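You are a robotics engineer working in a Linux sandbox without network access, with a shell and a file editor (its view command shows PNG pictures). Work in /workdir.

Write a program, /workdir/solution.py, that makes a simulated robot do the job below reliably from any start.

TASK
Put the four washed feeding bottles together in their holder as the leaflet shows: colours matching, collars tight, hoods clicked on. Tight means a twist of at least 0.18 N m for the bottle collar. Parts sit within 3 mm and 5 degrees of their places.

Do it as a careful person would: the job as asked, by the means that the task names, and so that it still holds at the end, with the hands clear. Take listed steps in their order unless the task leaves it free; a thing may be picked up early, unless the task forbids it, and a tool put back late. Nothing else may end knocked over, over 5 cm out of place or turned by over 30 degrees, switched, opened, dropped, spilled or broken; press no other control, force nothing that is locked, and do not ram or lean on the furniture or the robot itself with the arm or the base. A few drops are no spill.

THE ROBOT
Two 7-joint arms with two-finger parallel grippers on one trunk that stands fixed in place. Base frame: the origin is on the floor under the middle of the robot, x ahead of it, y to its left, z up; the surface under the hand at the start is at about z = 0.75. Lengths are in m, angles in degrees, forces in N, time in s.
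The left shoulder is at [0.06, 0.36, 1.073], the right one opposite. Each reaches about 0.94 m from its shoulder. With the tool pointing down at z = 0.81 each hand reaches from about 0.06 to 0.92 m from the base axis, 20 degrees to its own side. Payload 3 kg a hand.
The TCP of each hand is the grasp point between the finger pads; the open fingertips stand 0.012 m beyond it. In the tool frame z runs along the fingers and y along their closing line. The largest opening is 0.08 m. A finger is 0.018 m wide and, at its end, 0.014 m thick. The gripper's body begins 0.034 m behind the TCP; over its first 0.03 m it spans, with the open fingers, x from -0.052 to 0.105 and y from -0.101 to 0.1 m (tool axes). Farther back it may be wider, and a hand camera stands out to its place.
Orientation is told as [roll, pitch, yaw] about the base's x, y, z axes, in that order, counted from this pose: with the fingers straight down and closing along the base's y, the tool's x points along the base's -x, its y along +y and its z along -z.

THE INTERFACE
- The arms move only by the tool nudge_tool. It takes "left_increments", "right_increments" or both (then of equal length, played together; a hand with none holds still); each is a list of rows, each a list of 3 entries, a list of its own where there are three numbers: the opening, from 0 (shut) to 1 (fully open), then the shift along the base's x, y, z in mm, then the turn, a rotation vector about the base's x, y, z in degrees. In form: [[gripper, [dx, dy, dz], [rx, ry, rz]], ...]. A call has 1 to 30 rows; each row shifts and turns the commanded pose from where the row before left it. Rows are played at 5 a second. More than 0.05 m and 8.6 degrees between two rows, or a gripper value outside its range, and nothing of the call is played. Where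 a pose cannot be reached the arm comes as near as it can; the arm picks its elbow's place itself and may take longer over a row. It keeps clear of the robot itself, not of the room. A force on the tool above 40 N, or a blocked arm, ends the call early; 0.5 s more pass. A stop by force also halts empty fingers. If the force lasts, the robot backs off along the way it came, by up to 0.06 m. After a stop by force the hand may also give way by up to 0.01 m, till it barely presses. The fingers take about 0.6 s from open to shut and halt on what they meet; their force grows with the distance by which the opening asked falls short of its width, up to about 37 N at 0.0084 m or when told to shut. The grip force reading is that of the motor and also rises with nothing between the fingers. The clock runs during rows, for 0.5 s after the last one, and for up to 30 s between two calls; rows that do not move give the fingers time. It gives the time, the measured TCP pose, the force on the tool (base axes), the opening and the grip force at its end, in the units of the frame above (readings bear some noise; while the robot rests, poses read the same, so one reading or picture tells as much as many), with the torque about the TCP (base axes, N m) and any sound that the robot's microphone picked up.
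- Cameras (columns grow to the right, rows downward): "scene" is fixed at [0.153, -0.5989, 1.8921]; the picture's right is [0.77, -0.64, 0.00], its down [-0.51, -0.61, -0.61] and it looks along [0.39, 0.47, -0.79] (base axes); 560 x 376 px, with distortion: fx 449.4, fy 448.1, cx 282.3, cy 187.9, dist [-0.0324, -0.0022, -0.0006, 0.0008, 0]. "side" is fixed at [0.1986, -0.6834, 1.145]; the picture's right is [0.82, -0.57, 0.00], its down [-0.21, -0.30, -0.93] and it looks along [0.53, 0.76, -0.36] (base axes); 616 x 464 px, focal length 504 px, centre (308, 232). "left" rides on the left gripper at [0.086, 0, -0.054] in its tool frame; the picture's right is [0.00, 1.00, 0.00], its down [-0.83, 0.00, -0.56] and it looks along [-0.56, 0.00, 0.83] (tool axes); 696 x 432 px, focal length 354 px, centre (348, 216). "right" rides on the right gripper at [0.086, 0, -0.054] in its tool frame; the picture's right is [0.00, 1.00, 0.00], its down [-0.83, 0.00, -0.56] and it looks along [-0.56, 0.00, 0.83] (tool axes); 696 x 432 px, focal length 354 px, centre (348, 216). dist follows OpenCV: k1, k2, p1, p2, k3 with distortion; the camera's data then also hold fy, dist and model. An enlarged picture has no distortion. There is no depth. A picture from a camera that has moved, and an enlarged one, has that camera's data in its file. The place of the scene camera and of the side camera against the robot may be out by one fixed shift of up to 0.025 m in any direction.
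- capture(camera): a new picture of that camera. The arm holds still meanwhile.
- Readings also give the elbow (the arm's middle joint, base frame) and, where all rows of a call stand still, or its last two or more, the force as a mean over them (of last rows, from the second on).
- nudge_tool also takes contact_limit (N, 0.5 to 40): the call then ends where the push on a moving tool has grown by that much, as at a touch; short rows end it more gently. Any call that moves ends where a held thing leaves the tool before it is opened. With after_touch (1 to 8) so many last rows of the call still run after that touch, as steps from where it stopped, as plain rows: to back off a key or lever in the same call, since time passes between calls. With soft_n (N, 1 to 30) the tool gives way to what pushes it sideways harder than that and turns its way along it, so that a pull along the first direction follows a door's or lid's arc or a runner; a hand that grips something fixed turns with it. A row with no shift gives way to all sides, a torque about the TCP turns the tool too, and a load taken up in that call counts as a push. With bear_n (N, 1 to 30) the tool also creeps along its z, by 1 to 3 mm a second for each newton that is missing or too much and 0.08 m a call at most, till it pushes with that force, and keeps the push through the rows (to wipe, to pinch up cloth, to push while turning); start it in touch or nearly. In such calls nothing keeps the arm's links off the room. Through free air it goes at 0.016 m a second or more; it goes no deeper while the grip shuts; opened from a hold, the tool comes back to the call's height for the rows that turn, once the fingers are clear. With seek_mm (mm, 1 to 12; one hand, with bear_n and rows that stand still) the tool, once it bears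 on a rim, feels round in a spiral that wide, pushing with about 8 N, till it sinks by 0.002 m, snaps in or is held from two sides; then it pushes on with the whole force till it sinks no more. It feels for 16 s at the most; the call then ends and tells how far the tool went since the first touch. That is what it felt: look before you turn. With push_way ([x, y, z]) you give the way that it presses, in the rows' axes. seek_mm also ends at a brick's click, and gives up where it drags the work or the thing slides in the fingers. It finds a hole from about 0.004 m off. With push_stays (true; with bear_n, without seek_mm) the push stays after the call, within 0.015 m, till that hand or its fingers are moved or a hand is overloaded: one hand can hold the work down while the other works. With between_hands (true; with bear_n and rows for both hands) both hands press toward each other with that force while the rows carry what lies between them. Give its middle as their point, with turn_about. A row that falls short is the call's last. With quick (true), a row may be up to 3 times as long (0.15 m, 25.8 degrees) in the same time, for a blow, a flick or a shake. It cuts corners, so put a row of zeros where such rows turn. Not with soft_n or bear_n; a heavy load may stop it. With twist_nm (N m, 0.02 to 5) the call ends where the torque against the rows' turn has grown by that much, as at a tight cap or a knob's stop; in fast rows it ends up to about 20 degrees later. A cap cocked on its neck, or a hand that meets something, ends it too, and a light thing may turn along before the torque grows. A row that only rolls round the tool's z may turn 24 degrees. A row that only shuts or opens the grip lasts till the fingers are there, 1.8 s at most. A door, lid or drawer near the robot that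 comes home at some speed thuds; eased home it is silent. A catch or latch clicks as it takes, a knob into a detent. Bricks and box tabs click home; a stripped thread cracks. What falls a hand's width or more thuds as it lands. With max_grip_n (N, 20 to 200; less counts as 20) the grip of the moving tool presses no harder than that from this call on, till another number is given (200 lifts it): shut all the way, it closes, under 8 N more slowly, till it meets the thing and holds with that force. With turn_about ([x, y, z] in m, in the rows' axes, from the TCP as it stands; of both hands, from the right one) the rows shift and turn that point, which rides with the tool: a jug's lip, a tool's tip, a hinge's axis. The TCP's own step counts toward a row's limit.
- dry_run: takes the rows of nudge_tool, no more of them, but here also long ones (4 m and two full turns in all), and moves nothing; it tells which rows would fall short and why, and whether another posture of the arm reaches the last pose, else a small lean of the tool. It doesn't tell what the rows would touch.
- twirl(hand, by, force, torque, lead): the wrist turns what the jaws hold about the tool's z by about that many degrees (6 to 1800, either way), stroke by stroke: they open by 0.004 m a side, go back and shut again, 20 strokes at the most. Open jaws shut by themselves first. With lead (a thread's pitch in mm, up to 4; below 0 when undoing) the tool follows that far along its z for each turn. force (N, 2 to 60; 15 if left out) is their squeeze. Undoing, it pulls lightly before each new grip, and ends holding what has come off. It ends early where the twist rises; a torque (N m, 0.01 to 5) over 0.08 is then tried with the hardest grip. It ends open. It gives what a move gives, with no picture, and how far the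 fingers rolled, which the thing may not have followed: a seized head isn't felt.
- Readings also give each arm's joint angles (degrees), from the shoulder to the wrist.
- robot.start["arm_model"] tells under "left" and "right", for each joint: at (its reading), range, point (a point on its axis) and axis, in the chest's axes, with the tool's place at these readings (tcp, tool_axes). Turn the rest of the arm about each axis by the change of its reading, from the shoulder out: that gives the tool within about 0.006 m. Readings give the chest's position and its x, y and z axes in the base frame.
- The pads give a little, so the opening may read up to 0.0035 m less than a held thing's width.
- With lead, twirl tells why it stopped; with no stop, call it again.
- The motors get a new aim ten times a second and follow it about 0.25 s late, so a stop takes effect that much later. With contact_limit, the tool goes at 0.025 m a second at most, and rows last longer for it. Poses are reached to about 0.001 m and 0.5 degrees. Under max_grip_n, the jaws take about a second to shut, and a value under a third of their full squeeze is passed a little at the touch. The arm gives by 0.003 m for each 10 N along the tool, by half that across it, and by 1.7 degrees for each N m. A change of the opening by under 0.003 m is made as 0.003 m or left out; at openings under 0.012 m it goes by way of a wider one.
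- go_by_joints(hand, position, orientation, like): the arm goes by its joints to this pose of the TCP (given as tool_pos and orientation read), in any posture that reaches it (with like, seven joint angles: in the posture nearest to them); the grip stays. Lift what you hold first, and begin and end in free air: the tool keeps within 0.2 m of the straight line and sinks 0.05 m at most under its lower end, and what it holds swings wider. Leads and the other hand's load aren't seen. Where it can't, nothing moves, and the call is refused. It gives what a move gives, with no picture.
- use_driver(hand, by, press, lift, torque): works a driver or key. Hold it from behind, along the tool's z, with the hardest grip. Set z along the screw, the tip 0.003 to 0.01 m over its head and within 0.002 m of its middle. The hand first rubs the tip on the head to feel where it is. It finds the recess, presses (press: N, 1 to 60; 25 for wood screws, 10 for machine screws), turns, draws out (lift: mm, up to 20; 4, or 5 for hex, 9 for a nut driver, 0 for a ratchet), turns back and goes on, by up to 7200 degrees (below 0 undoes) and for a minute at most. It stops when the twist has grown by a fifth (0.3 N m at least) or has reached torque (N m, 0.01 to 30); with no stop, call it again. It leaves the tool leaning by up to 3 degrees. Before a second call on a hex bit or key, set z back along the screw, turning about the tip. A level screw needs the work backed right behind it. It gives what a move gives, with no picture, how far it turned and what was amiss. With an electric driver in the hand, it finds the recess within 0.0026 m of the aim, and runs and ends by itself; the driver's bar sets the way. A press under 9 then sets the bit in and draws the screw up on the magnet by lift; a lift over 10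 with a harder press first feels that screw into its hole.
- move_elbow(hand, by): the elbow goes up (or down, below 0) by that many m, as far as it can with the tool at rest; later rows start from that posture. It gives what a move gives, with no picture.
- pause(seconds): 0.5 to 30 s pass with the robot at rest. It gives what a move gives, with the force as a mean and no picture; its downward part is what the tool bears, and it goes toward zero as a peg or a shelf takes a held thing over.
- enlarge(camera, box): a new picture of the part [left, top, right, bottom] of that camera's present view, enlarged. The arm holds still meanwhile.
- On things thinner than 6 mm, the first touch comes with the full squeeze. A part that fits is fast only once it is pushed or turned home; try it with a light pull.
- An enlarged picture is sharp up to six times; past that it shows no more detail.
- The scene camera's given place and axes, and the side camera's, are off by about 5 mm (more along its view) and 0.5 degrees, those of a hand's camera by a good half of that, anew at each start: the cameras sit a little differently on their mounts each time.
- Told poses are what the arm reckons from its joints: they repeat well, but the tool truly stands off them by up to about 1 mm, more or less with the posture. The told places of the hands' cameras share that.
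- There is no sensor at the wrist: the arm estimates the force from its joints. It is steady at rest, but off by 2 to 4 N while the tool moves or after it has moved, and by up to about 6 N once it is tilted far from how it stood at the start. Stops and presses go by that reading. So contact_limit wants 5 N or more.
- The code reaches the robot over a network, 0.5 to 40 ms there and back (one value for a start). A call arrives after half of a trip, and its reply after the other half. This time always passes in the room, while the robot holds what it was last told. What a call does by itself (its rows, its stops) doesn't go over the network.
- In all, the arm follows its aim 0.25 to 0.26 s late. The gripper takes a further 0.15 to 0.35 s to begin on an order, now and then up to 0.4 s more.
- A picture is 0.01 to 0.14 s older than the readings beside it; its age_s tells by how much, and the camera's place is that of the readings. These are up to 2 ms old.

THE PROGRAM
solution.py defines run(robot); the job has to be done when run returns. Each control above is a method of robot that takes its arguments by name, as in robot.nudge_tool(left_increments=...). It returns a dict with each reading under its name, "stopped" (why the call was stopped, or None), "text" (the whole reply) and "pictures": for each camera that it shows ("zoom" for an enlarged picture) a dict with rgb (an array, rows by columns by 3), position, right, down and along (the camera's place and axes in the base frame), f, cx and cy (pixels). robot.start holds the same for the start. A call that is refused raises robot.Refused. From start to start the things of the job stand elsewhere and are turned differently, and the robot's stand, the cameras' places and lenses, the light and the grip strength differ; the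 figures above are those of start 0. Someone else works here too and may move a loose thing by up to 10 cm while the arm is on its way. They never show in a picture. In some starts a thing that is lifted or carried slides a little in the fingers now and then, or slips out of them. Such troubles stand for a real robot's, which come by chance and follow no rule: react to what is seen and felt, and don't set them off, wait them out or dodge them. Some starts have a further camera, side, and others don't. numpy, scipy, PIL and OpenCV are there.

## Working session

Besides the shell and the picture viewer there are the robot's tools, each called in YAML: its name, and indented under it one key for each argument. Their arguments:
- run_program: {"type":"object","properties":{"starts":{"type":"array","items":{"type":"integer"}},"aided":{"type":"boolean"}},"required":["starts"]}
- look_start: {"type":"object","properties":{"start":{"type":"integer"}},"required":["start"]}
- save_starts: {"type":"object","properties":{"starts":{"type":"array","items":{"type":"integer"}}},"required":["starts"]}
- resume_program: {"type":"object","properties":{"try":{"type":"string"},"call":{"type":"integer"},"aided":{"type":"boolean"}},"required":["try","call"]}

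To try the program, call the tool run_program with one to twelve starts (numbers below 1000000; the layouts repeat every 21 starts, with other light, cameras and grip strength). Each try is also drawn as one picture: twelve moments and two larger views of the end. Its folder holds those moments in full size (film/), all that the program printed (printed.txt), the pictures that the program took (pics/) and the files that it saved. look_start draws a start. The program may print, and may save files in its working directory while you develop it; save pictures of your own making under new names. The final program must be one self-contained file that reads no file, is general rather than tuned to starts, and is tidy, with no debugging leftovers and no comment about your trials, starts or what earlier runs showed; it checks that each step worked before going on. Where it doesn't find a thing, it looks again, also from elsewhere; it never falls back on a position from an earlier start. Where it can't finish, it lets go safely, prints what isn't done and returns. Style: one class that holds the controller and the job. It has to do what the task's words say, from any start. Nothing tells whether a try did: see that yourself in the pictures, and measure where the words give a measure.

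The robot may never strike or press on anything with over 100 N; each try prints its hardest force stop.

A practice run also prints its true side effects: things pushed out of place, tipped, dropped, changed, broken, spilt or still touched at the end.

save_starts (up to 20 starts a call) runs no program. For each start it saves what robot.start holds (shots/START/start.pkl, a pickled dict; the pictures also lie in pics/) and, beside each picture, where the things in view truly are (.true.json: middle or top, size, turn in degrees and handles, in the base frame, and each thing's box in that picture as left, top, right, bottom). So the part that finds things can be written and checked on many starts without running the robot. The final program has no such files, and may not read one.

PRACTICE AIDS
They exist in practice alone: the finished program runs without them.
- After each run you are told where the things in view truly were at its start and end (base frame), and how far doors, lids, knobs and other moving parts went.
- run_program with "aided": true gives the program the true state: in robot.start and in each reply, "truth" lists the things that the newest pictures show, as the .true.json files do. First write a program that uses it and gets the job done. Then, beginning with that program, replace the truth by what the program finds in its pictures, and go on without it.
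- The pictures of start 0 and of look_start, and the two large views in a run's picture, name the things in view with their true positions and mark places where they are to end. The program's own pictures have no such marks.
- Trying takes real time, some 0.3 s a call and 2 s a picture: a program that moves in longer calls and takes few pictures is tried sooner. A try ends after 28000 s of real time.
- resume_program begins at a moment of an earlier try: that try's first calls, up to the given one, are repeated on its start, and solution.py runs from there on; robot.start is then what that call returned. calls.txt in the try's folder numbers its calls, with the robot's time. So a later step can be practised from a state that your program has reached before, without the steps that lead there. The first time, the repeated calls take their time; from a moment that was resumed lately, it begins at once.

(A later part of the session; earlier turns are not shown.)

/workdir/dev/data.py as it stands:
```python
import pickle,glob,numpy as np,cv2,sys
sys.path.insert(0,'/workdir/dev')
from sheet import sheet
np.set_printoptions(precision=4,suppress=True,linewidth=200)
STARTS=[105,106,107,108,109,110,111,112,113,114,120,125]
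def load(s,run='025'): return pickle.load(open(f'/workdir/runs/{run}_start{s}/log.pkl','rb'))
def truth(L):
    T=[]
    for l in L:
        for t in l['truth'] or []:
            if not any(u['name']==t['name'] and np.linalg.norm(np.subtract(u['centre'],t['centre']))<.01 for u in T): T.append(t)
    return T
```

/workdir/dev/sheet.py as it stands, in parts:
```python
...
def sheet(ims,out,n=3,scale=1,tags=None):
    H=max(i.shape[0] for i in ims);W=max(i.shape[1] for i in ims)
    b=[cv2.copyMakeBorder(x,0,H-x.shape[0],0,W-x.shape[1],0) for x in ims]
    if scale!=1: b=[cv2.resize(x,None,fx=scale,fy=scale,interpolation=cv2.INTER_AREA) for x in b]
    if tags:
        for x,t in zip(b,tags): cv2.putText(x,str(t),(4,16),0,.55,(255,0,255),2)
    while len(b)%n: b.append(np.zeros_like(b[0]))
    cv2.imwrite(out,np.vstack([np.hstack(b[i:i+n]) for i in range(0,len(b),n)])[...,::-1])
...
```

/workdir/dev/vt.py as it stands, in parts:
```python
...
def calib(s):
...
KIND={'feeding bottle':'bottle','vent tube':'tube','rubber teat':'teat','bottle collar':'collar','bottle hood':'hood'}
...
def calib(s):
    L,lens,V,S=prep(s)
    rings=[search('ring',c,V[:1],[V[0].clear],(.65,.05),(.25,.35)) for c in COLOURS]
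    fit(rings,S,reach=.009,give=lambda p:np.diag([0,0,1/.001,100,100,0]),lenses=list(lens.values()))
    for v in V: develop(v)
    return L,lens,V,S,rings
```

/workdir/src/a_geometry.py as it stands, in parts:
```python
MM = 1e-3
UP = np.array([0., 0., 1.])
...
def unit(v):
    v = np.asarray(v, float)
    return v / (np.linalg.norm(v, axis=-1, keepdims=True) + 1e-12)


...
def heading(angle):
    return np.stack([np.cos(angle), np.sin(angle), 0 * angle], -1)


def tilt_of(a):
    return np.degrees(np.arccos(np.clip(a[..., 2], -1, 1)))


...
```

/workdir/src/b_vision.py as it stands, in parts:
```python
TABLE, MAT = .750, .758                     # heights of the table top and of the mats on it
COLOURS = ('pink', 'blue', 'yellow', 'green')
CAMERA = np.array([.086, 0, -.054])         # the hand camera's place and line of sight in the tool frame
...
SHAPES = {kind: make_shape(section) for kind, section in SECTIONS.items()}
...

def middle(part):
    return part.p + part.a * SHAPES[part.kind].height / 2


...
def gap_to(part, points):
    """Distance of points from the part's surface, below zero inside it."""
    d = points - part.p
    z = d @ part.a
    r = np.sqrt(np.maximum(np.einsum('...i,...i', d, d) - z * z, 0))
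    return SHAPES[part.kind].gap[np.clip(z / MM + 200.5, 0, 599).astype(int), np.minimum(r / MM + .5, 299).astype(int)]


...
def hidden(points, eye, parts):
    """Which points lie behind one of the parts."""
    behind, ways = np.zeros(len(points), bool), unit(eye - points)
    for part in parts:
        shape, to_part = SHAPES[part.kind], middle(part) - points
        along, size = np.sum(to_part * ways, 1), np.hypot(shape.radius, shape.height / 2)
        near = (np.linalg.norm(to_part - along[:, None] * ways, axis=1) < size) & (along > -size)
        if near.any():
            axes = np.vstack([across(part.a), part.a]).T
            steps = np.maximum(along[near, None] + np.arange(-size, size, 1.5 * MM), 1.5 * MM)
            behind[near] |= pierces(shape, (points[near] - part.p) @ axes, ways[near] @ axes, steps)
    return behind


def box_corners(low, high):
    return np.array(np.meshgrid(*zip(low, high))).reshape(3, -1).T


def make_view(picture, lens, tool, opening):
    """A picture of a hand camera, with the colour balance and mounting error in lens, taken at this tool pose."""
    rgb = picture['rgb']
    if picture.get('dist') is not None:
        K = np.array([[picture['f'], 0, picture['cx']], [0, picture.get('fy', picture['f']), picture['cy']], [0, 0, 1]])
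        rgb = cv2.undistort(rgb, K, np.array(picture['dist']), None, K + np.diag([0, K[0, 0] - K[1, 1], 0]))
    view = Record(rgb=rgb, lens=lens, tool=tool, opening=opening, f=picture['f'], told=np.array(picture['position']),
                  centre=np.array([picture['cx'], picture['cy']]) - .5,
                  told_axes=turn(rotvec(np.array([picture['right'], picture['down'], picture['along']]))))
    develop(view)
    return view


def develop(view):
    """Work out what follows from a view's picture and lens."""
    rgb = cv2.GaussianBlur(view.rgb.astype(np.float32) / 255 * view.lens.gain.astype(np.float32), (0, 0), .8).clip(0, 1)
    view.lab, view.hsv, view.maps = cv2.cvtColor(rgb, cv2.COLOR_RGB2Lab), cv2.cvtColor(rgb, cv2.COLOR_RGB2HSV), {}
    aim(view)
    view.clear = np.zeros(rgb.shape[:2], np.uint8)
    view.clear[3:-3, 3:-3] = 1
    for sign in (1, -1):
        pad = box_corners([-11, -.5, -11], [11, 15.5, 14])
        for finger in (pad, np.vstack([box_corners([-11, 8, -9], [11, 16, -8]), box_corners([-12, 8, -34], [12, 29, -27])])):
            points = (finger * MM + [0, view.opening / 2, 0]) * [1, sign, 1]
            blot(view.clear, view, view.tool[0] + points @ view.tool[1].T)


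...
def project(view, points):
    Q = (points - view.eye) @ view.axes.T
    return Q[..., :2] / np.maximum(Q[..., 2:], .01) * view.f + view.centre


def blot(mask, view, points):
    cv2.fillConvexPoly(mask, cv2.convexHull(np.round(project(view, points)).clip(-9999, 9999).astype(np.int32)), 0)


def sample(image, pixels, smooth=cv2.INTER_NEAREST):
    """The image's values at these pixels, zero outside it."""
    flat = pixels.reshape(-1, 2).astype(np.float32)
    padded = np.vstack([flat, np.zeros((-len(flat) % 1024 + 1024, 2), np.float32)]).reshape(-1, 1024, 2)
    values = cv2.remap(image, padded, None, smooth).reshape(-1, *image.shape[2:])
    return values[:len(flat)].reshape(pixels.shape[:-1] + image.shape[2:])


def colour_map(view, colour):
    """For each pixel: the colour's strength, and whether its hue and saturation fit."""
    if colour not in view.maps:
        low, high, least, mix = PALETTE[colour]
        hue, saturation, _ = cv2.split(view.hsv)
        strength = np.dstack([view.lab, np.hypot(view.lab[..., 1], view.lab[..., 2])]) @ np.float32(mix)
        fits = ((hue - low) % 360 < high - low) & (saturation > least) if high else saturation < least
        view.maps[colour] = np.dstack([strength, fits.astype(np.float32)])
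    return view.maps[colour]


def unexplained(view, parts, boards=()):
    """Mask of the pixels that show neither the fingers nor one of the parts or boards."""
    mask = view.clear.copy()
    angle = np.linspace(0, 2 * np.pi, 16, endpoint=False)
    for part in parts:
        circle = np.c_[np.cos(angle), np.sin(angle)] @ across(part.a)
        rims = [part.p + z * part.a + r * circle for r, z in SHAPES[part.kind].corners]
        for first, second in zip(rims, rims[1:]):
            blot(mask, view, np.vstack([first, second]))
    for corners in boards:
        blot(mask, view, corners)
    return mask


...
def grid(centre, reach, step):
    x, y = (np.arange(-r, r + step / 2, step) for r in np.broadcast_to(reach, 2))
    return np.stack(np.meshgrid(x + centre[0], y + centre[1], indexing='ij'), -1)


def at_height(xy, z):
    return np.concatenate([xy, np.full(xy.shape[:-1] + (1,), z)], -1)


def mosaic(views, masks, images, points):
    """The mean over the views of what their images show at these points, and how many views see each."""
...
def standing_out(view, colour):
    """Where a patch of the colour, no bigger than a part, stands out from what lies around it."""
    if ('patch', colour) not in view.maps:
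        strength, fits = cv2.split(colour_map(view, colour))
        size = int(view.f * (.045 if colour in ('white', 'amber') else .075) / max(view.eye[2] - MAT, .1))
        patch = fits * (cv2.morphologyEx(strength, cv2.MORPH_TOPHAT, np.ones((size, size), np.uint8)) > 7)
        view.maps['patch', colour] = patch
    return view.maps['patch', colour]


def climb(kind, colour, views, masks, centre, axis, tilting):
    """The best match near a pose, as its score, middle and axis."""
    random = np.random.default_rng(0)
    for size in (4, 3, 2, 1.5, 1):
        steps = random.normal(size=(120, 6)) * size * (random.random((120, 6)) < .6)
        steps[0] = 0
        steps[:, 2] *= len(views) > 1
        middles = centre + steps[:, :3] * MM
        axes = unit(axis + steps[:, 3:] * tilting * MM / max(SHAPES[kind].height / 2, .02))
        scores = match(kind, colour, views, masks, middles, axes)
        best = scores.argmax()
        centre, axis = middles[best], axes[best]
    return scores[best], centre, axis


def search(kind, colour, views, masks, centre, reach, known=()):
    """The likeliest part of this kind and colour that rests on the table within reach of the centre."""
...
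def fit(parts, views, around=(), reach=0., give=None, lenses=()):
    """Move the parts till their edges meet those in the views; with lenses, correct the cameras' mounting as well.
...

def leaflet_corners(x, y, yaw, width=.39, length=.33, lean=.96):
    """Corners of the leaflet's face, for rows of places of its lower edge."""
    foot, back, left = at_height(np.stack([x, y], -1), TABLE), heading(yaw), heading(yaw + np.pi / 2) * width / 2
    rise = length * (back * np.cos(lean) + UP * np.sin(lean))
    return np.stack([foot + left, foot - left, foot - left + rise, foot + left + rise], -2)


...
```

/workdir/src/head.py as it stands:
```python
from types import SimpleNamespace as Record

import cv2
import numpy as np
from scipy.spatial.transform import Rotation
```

View /tmp/m.png

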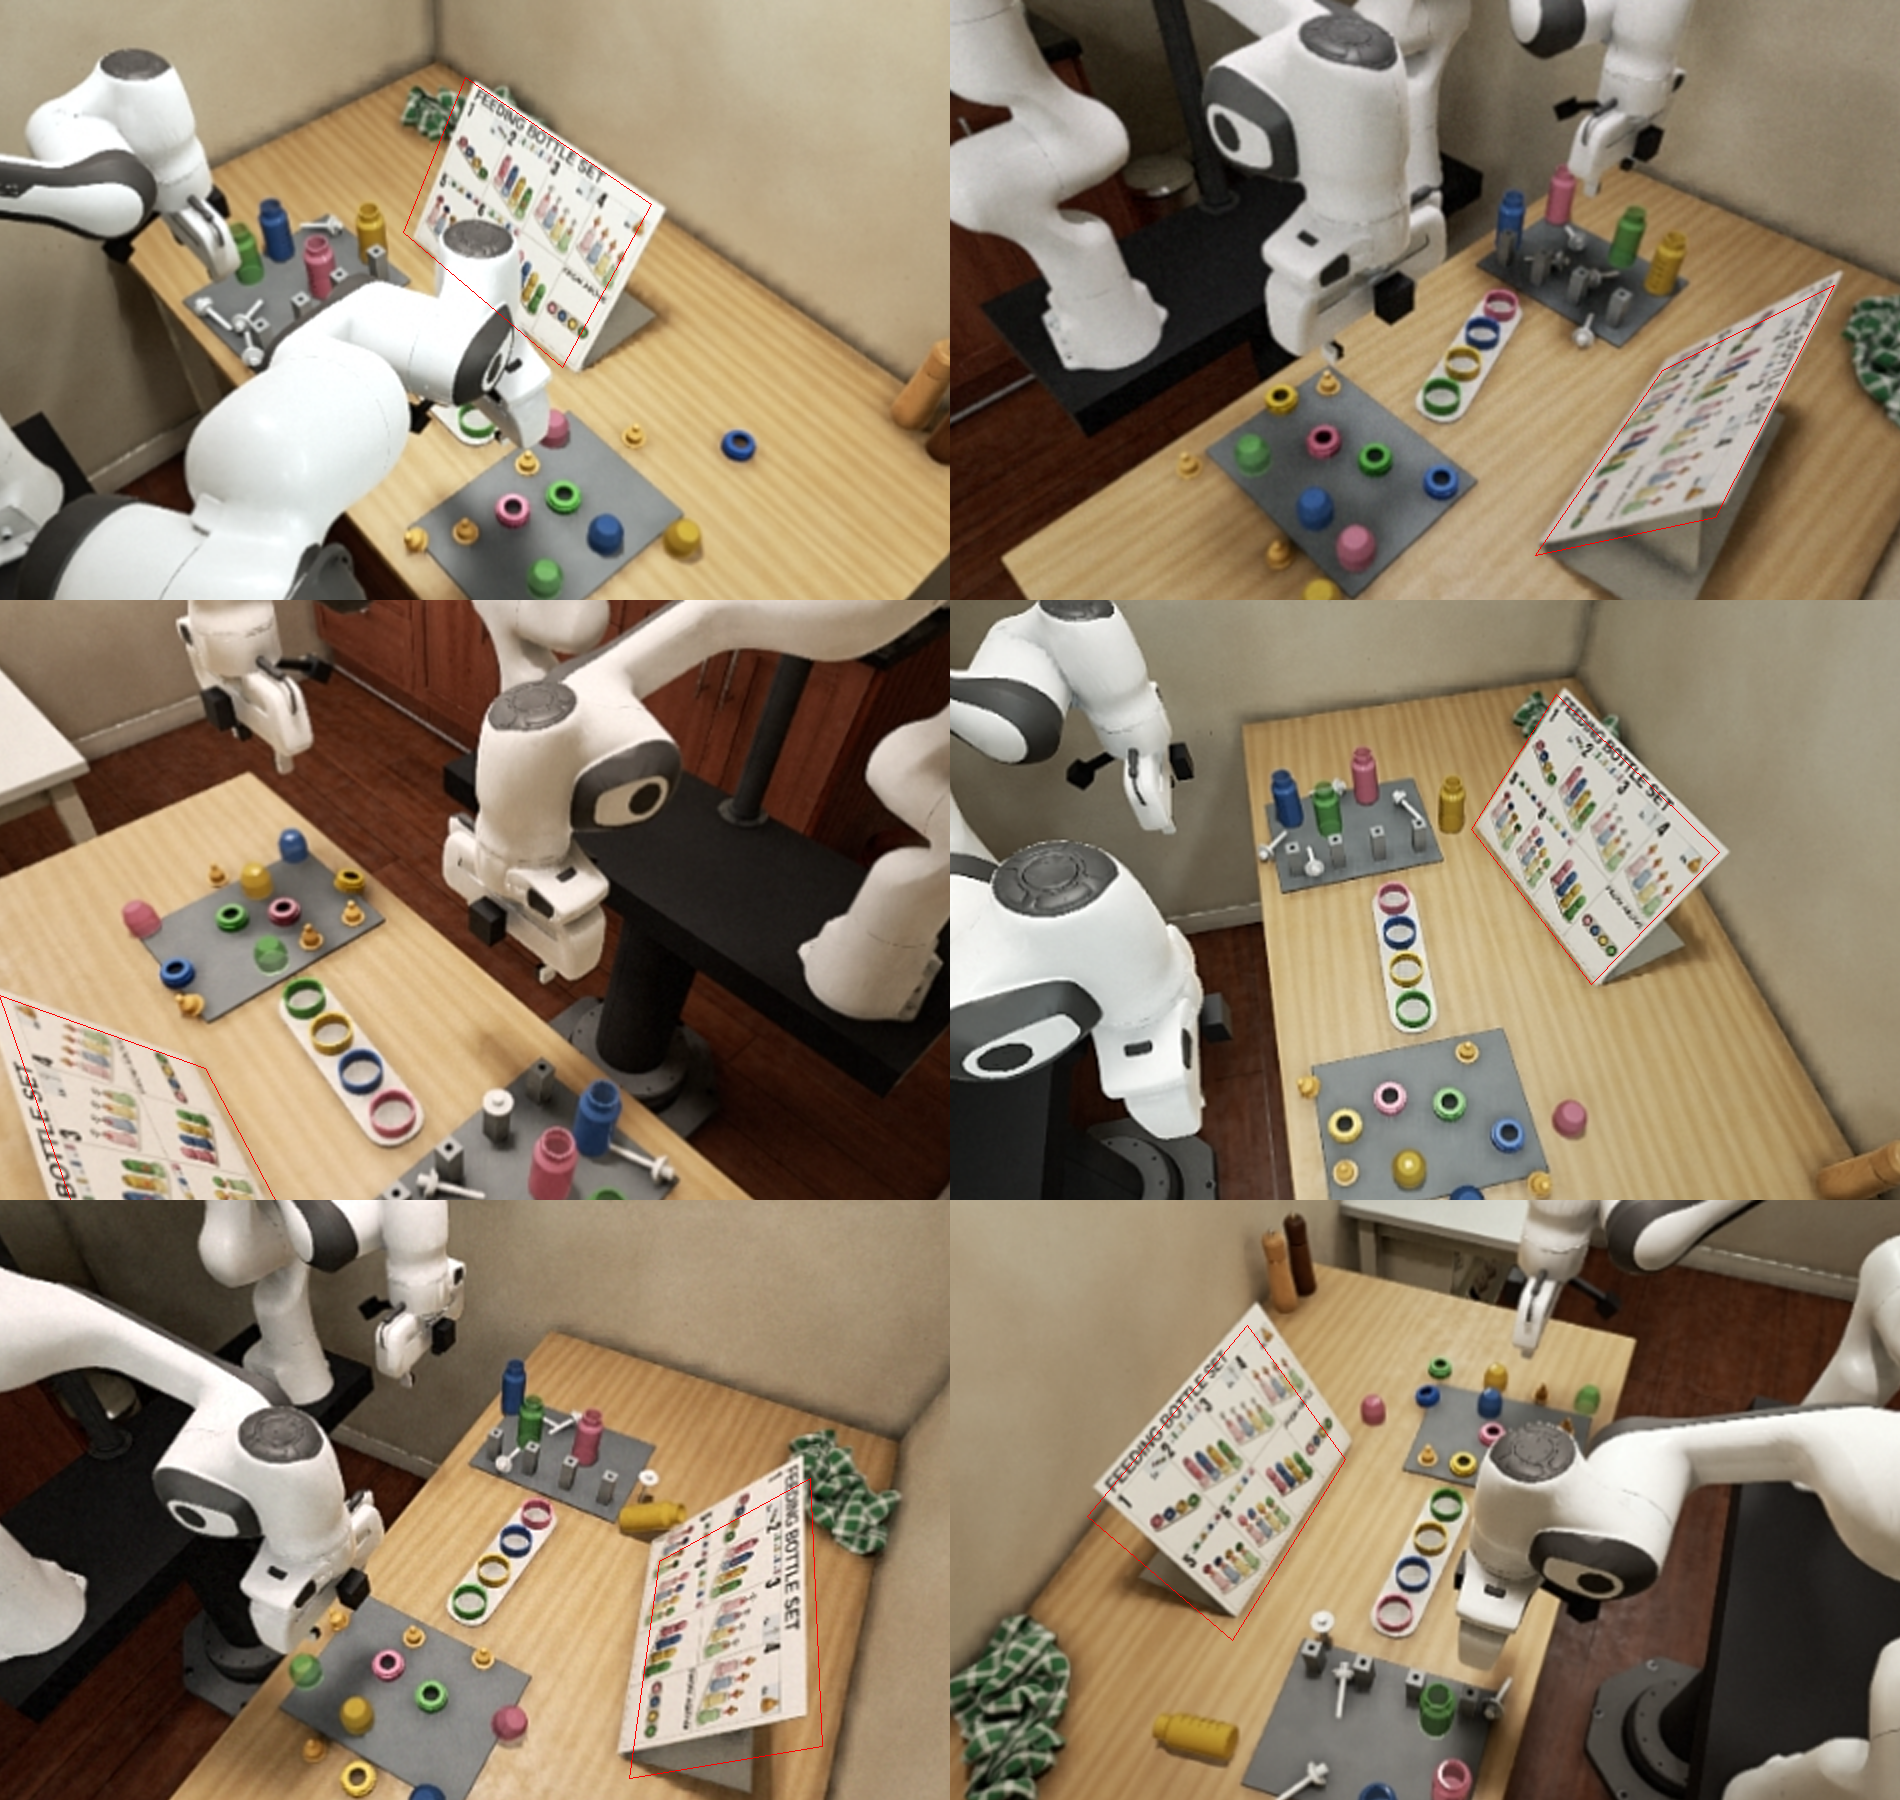

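```bash
cd /workdir && python3 - <<'E'
s=open('src/b_vision.py').read()
def rep(a,b):
    global s
    assert s.count(a)==1,(a,s.count(a)); s=s.replace(a,b)
s=s[:s.index('def leaflet_corners')]+'''def leaflet_corners(x, y, yaw):
    """Corners of the leaflet's face, for rows of places of its lower edge."""
    width, length, lean = LEAFLET
    foot, back, left = at_height(np.stack([x, y], -1), TABLE), heading(yaw), heading(yaw + np.pi / 2) * width / 2
    rise = length * (back * np.cos(lean) + UP * np.sin(lean))
    return np.stack([foot + left, foot - left, foot - left + rise, foot + left + rise], -2)


def find_leaflet(views, holder):
    """The leaflet on its stand behind the holder, as a box."""
    best, span = np.r_[holder[:2] + [.23, 0], 0], np.array([.11, .16, .4])
    for _ in range(3):
        places = best + span * np.stack(np.meshgrid(*[np.linspace(-1, 1, 15)] * 3), -1).reshape(-1, 3)
        corners, scores = leaflet_corners(*places.T), 0
        sides = np.roll(corners, -1, 1) - corners
        edges = (corners + np.linspace(.04, .8, 10)[:, None, None, None] * sides)[:, :, [0, 1, 3]]
        inward = unit(np.roll(sides, -1, 1))[:, [0, 1, 3]] * (3 * MM + span[0] / 14)
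        for view in views:
            image = np.dstack([colour_map(view, 'white'), view.clear.astype(np.float32)])
            inner, outer = (sample(image, project(view, edges + k * inward)) for k in (1, -1))
            paper = inner[..., 1] * np.clip((inner[..., 0] - outer[..., 0]) / 12, 0, 1)
            scores += np.sum(inner[..., 2] * outer[..., 2] * (paper - .3), (0, 2))
        best, span = places[scores.argmax()], span / 3
    corners = leaflet_corners(*best)
    axes = unit([corners[1] - corners[0], corners[3] - corners[0]])
    axes = np.vstack([axes, np.cross(*axes)])
    return make_box(corners.mean(0) - .06 * axes[2], axes, (LEAFLET[0] / 2, LEAFLET[1] / 2, .06))


def find_blocks(views, masks, centre, reach):
    """Where the drying blocks stand, told by the dark hole in the grey top of each."""
    holes = []
    for view in views:
        size = 1 + 2 * int(view.f * 7 * MM / (view.eye[2] - BLOCK_TOP))
        top = cv2.morphologyEx(view.lab[..., 0], cv2.MORPH_CLOSE, np.ones((size, size), np.uint8))
        holes.append((view.lab[..., 0] < .55 * top) & (top > 15))
    xy = grid(centre, reach, MM * 1.5)
    share, seen = mosaic(views, masks, holes, at_height(xy, BLOCK_TOP))
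    score, found = (cv2.blur(share, (4, 4)) - cv2.blur(share, (13, 13))) * (seen > 1.5), []
    while score.max() > .45:
        found.append(xy.reshape(-1, 2)[score.argmax()])
        score[np.linalg.norm(xy - found[-1], axis=2) < .04] = 0
    return found


def map_floor(views, masks, centre):
    """A map of the table that tells bare wood from mats and whatever else is not."""
    wood = [(np.abs(view.hsv[..., 0] - 35) < 13) & (view.hsv[..., 1] > .17) for view in views]
    xy = grid(centre, (.4, .75), 2 * MM)
    share, seen = mosaic(views, masks, wood, at_height(xy, TABLE + 4 * MM))
    nearest = ndimage.distance_transform_edt(seen < .5, return_distances=False, return_indices=True)
    bare = ndimage.binary_opening(share[tuple(nearest)] > .5, iterations=2)
    covered = ndimage.binary_dilation(ndimage.binary_opening(~bare, iterations=4), iterations=1)
    return Record(xy=xy, bare=bare & (seen > .5), height=np.where(covered, MAT, TABLE))


def floor_under(floor, points):
    cells = np.clip((points[..., :2] - floor.xy[0, 0]) / (2 * MM) + .5, 0, np.array(floor.height.shape) - 1).astype(int)
    return floor.height[cells[..., 0], cells[..., 1]]
'''
rep("COLOURS = (","BLOCK_TOP = .826                            # height of the drying blocks\nLEAFLET = .416, .31, np.radians(60)         # its width, length and lean\nCOLOURS = (")
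rep('''def middle(part):''','''def make_box(centre, axes, half):
    corners = centre + box_corners(-np.array(half), half) @ axes
    return Record(kind='box', p=np.array(centre), axes=axes, half=np.array(half), corners=corners)


def box_corners(low, high):
    return np.array(np.meshgrid(*zip(low, high))).reshape(3, -1).T


def middle(part):''')
rep('''def box_corners(low, high):
    return np.array(np.meshgrid(*zip(low, high))).reshape(3, -1).T


def make_view''','def make_view')
rep('''    """Distance of points from the part's surface, below zero inside it."""
    d = points - part.p
''','''    """Distance of points from the surface of a part or box, below zero inside it."""
    d = points - part.p
    if part.kind == 'box':
        beyond = np.abs(d @ part.axes.T) - part.half
        return np.linalg.norm(np.maximum(beyond, 0), axis=-1) + np.minimum(beyond.max(-1), 0)
''')
rep('''    for part in parts:
        shape, to_part =''','''    for part in parts:
        if part.kind == 'box':
            ends = [(k * part.half - (points - part.p) @ part.axes.T) / (ways @ part.axes.T + 1e-9) for k in (-1, 1)]
            behind |= np.maximum(np.min(ends, 0).max(1), MM) < np.max(ends, 0).min(1)
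            continue
        shape, to_part =''')
rep('''def unexplained(view, parts, boards=()):
    """Mask of the pixels that show neither the fingers nor one of the parts or boards."""''','''def unexplained(view, parts):
    """Mask of the pixels that show neither the fingers nor one of the parts or boxes."""''')
rep('''    for part in parts:
        circle =''','''    for part in parts:
        if part.kind == 'box':
            blot(mask, view, part.corners)
            continue
        circle =''')
rep('''    for corners in boards:
        blot(mask, view, corners)
''','')
rep('''    if colour not in view.maps:
        low''','''    if view.tint[0] != colour:
        low''')
rep('''        view.maps[colour] = np.dstack([strength, fits.astype(np.float32)])
    return view.maps[colour]''','''        view.tint = colour, np.dstack([strength, fits.astype(np.float32)])
    return view.tint[1]''')
rep("view.lab, view.hsv, view.maps = cv2.cvtColor(rgb, cv2.COLOR_RGB2Lab), cv2.cvtColor(rgb, cv2.COLOR_RGB2HSV), {}","view.lab, view.hsv, view.tint = cv2.cvtColor(rgb, cv2.COLOR_RGB2Lab), cv2.cvtColor(rgb, cv2.COLOR_RGB2HSV), [None]")
i,j=s.index("    if ('patch', colour) not in"),s.index('def climb')
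s=s[:i]+'''    strength, fits = cv2.split(colour_map(view, colour))
    size = int(view.f * (.045 if colour in ('white', 'amber') else .075) / max(view.eye[2] - MAT, .1))
    return fits * (cv2.morphologyEx(strength, cv2.MORPH_TOPHAT, np.ones((size, size), np.uint8)) > 7)


'''+s[j:]
open('src/b_vision.py','w').write(s)
s=open('src/head.py').read().replace("from scipy.spatial","from scipy import ndimage\nfrom scipy.spatial");open('src/head.py','w').write(s)
E
cat >> dev/vt.py <<'E'
def scene(s,verbose=True):
    L,lens,V,S,rings=calib(s); c=np.mean([r.p for r in rings],0); tm=[time.time()]
    leaf=find_leaflet(S,c); known=list(rings); tm.append(time.time()); boxes=[leaf]
    def find(kind,colour):
        p=search(kind,colour,S,[unexplained(v,known+boxes) for v in S],c+[.02,0,0],(.3,.6),known+boxes)
        if p: fit([p],S,known+boxes,reach=.004); known.append(p)
        return p
    for col in COLOURS: find('bottle',col)
    tm.append(time.time())
    for kind in('collar','hood'):
        for col in COLOURS: find(kind,col)
    for i in range(4): find('teat','amber')
    tm.append(time.time())
    B=find_blocks(S,[unexplained(v,known+boxes) for v in S],c,(.3,.5))
    boxes+=[make_box(np.r_[b,.792],np.eye(3),(.012,.012,.034)) for b in B]
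    for i in range(4): find('tube','white')
    tm.append(time.time())
    floor=map_floor(S,[unexplained(v,known+boxes) for v in S],c); tm.append(time.time())
    return Record(L=L,lens=lens,V=V,S=S,parts=known,boxes=boxes,floor=floor,c=c,tm=np.diff(tm))
def report(W):
    out=[]
    for t in truth(W.L):
        if t['name'] not in KIND: continue
        k=KIND[t['name']]; p=min([p for p in W.parts if p.kind==k],key=lambda p:np.linalg.norm(middle(p)-t['centre']))
        e=(middle(p)-t['centre'])/MM
        if np.linalg.norm(e)>2.5 or abs(tilt_of(p.a)-t['tilt'])>5: out.append(f"{k} {t['centre']} e{e.round(1)} tilt {tilt_of(p.a):.0f}/{t['tilt']} q{p.quality:.2f}")
    return out
E
cat > /tmp/t.py <<'E'
exec(open('/workdir/dev/vt.py').read())
ims=[]
for s in [int(a) for a in sys.argv[1:]] or STARTS:
    W=scene(s)
    print(s,W.tm.round(1),'blocks',len(W.boxes)-1,' '.join(f'{p.kind[0]}{p.score*100:.0f}/{p.quality*100:.0f}' for p in W.parts[4:]),*report(W),sep='\n    ' if 0 else ' | ',flush=True)
    f=W.floor; im=np.dstack([f.bare*200,(f.height>.755)*150,f.bare*0+60]).astype(np.uint8)
    px=lambda p:tuple(int(x) for x in ((p[:2]-f.xy[0,0])/.002)[::-1])
    for p in W.parts:
        col=dict(pink=(255,100,200),blue=(0,0,255),green=(0,255,0),yellow=(255,255,0),amber=(255,160,60),white=(255,255,255))[p.colour]
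        cv2.circle(im,px(p.p+p.a*.066*(p.kind=='tube')),int(SHAPES[p.kind].radius/.002),col,1); cv2.line(im,px(p.p),px(p.p+p.a*SHAPES[p.kind].height),col,2); cv2.putText(im,p.kind[0],px(p.p),0,.5,col)
    for b in W.boxes: cv2.polylines(im,[cv2.convexHull(np.array([px(q) for q in b.corners]))],True,(0,0,0))
    ims.append(im[::-1,::-1])
sheet(ims,'/tmp/m.png',3,.85)
E
python3 /tmp/t.py
```

```text
105 | [ 0.5  2.1  8.  10.   0.2] | blocks | 5 | b92/74 b86/71 b88/64 b91/64 c95/39 c83/46 c89/43 c92/32 h90/37 h84/36 h91/47 h80/42 t94/61 t89/64 t87/37 t86/50 t83/67 t62/27 t47/15 t58/10 | tube [0.469, 0.466, 0.77] e[  8.2 -30.7  -4.1] tilt 90/78 q0.27 | teat [0.466, -0.079, 0.774] e[2.1 0.1 1.7] tilt 16/24 q0.37 | tube [0.515, 0.43, 0.77] e[-37.8   5.3  -4.1] tilt 90/78 q0.27 | tube [0.73, 0.535, 0.77] e[-252.8  -99.7   -4.1] tilt 90/78 q0.27
106 | [0.5 7.5 8.6 8.5 0.2] | blocks | 4 | b94/76 b61/32 b94/60 b77/71 c88/48 c88/46 c90/45 c89/45 h87/50 h58/47 h87/59 h29/18 t92/66 t92/67 t90/57 t86/65 t84/62 t52/12 t68/50 t54/15 | bottle [0.615, 0.337, 0.814] e[-1.8  1.4  1.6] tilt 0/0 q0.76 | tube [0.527, 0.425, 0.77] e[-2.4  1.2 19.4] tilt 105/78 q0.50 | bottle [0.415, 0.285, 0.814] e[-11.    0.8  -2.9] tilt 32/0 q0.32 | tube [0.531, 0.286, 0.77] e[-118.6  -30.7   17.4] tilt 128/78 q0.15 | bottle [0.706, 0.403, 0.814] e[-1.7  1.   1.8] tilt 1/0 q0.60 | tube [0.634, 0.444, 0.767] e[-109.4  -17.8   22.4] tilt 105/71 q0.50 | bottle [0.447, 0.438, 0.814] e[-2.5  1.6  3.5] tilt 1/0 q0.71 | tube [0.781, 0.322, 0.791] e[-1.9  1.2  1.7] tilt 0/0 q0.62
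107 | [ 0.5  3.4 14.9 10.8  0.2] | blocks | 5 | b94/64 b91/70 b89/80 b92/67 c92/30 c69/27 c76/21 c91/30 h84/36 h61/23 h64/27 h64/22 t90/40 t90/41 t84/24 t82/30 t68/64 t50/40 t50/19 t48/15 | tube [0.598, 0.355, 0.77] e[  72.6 -198.6   -5.7] tilt 80/78 q0.19 | teat [0.514, -0.123, 0.774] e[ 5.8 -0.   0.2] tilt 3/21 q0.24 | tube [0.655, 0.505, 0.77] e[ 214.2 -112.7   22.1] tilt 0/78 q0.64 | tube [0.604, 0.498, 0.77] e[ 265.2 -105.7   22.1] tilt 0/78 q0.64 | hood [0.853, -0.146, 0.78] e[-0.5  0.9 -5.5] tilt 18/18 q0.36 | collar [0.917, -0.285, 0.76] e[ 0.7 -1.7 -7. ] tilt 27/0 q0.27
108 | [0.5 4.6 9.  8.9 0.2] | blocks | 4 | b87/71 b76/32 b87/69 b92/73 c93/49 c93/42 c89/43 c89/37 h91/45 h70/42 h88/47 h60/54 t94/67 t94/60 t95/56 t88/47 t84/68 t48/16 t60/41 t48/17 | tube [0.399, 0.464, 0.765] e[144.   -8.6  11.8] tilt 120/69 q0.41 | bottle [0.436, 0.324, 0.814] e[7.2 1.3 1.6] tilt 9/0 q0.32 | tube [0.541, 0.456, 0.77] e[ 2.  -0.6  6.8] tilt 120/78 q0.41 | tube [0.623, 0.383, 0.77] e[-80.   72.4   6.8] tilt 120/78 q0.41 | tube [0.792, 0.355, 0.791] e[-0.8  2.2  1.5] tilt 0/0 q0.68
109 | [ 0.5  7.  10.   9.1  0.2] | blocks | 4 | b56/29 b72/59 b94/59 b91/58 c92/49 c91/50 c76/41 c93/46 h30/35 h87/50 h87/40 h86/60 t92/53 t88/63 t80/65 t58/23 t50/12 t49/10 t49/17 t59/39 | bottle [0.4, 0.441, 0.814] e[  15.1 -139.5   -5.9] tilt 35/0 q0.59 | tube [0.578, 0.336, 0.77] e[-132.8   90.8   22. ] tilt 26/78 q0.39 | bottle [0.386, 0.297, 0.814] e[29.1  4.5 -5.9] tilt 35/0 q0.59 | tube [0.468, 0.4, 0.77] e[-22.8  26.8  22. ] tilt 26/78 q0.39 | teat [0.384, -0.424, 0.769] e[200.4   7.    1.7] tilt 1/0 q0.63 | tube [0.476, 0.3, 0.77] e[-30.8 126.8  22. ] tilt 26/78 q0.39 | tube [0.632, 0.204, 0.765] e[-125.7 -193.    18.2] tilt 145/85 q0.10 | hood [0.655, -0.348, 0.781] e[ 18.7 -74.6  -7.8] tilt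 7/0 q0.40
110 | [ 0.5  4.5  9.8 10.5  0.2] | blocks | 4 | b85/75 b66/68 b94/68 b91/52 c93/46 c92/43 c75/48 c91/44 h88/48 h84/47 h90/49 h17/11 t88/53 t83/63 t74/70 t66/67 t73/66 t49/10 t48/14 t54/20 | tube [0.405, 0.437, 0.77] e[ 1.3 -1.4  3.3] tilt 69/78 q0.66 | bottle [0.401, 0.362, 0.814] e[10.4  1.4 -2. ] tilt 41/0 q0.68 | tube [0.578, 0.391, 0.77] e[-171.7   44.6    3.3] tilt 69/78 q0.66 | tube [0.608, 0.314, 0.77] e[  46.1 -143.9   -3.2] tilt 79/78 q0.14 | tube [0.712, 0.321, 0.767] e[ -57.9 -150.9   -0.2] tilt 79/71 q0.14
111 | [0.5 4.7 8.8 9.3 0.2] | blocks | 5 | b88/52 b48/24 b88/53 b90/45 c88/38 c84/39 c80/31 c92/40 h90/39 h84/42 h87/41 h85/46 t88/61 t91/56 t80/65 t79/48 t79/58 t53/18 t46/15 t56/9 | tube [0.451, 0.218, 0.77] e[-4.9  9.9 15.3] tilt 112/78 q0.18 | bottle [0.421, 0.321, 0.814] e[14.1 29.7 -9.6] tilt 48/0 q0.24 | tube [0.55, 0.257, 0.77] e[-103.9  -29.1   15.3] tilt 112/78 q0.18 | tube [0.544, 0.181, 0.768] e[-97.9  46.9  17.3] tilt 112/73 q0.18 | teat [0.415, -0.397, 0.777] e[2.3 1.3 1.8] tilt 4/0 q0.48 | tube [0.706, 0.258, 0.791] e[ 0.2 -2.1  1.8] tilt 0/0 q0.58
112 | [ 0.6  2.3 11.2  7.2  0.2] | blocks | 5 | b94/55 b92/52 b93/60 b89/60 c94/41 c90/37 c92/36 c90/32 h81/39 h58/25 h78/31 h76/43 t92/42 t94/61 t92/55 t90/55 t83/47 t81/38 t50/11 t50/13 | tube [0.557, 0.257, 0.77] e[-88.4  30.6  21.8] tilt 1/78 q0.47 | bottle [0.718, 0.422, 0.814] e[1.4 2.1 0.9] tilt 0/0 q0.60 | tube [0.485, 0.415, 0.77] e[ -16.4 -127.4   21.8] tilt 1/78 q0.47 | hood [0.918, -0.359, 0.773] e[-1.5 -1.2  2.9] tilt 5/0 q0.39 | collar [0.778, -0.267, 0.768] e[-0.1 -0.2  1.7] tilt 6/0 q0.37
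113 | [0.5 2.2 9.  9.3 0.2] | blocks | 7 | b88/69 b83/62 b93/70 b93/61 c92/40 c82/45 c91/40 c91/38 h89/47 h74/46 h88/45 h18/19 t94/69 t94/69 t92/70 t88/55 t92/70 t60/13 t57/34 t50/16 | tube [0.442, 0.221, 0.765] e[32.8 -2.1 35.1] tilt 5/85 q0.13 | tube [0.556, 0.248, 0.77] e[-81.2 -29.1  30.1] tilt 5/78 q0.13 | tube [0.551, 0.346, 0.77] e[32.7 28.4  3.5] tilt 76/78 q0.34
114 | [ 0.6  6.   9.6 12.   0.2] | blocks | 3 | b95/48 b87/56 b93/38 b75/46 c90/43 c85/40 c90/44 c94/41 h89/45 h74/43 h81/38 h80/42 t93/51 t81/64 t94/59 t79/61 t76/34 t66/19 t51/19 t45/18 | tube [0.749, 0.22, 0.77] e[-96.6 -28.1  37.2] tilt 9/78 q0.34 | tube [0.654, 0.197, 0.807] e[-1.6 -5.1  0.2] tilt 9/0 q0.34 | tube [0.549, 0.345, 0.77] e[-3.5 15.5  0.9] tilt 117/78 q0.19 | bottle [0.664, 0.377, 0.814] e[-0.1 -1.  -3.1] tilt 1/0 q0.46 | tube [0.906, 0.189, 0.762] e[ 14.7 -21.2   2.9] tilt 81/78 q0.19
120 | [0.5 4.7 7.7 9.2 0.2] | blocks | 5 | b92/76 b88/80 b92/70 b92/68 c94/40 c90/44 c94/42 c87/42 h85/51 h89/47 h86/40 h64/37 t88/58 t95/58 t94/53 t88/48 t84/63 t59/17 t45/16 t56/14 | tube [0.473, 0.329, 0.767] e[6.1 7.6 6.8] tilt 72/71 q0.17 | bottle [0.578, 0.55, 0.814] e[-0.5  1.8 -2.6] tilt 1/0 q0.80 | tube [0.696, 0.551, 0.769] e[  61.6 -221.3   22.7] tilt 0/77 q0.63 | tube [0.698, 0.404, 0.77] e[ 59.6 -74.3  21.7] tilt 0/78 q0.63
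125 | [ 0.5  2.3 11.2 11.5  0.2] | blocks | 5 | b90/69 b91/75 b86/76 b94/51 c94/48 c93/45 c76/40 c92/45 h89/50 h82/53 h80/46 h70/43 t94/59 t90/58 t78/62 t68/60 t65/22 t47/15 t67/30 t48/16 | tube [0.634, 0.364, 0.77] e[-45.5  92.5  -2.7] tilt 85/78 q0.30 | tube [0.564, 0.425, 0.765] e[24.5 31.5  2.3] tilt 85/85 q0.30 | tube [0.688, 0.554, 0.766] e[ 44.2 -16.7  19.8] tilt 116/71 q0.22 | tube [0.844, 0.463, 0.77] e[-111.8   74.3   15.8] tilt 116/78 q0.22
```

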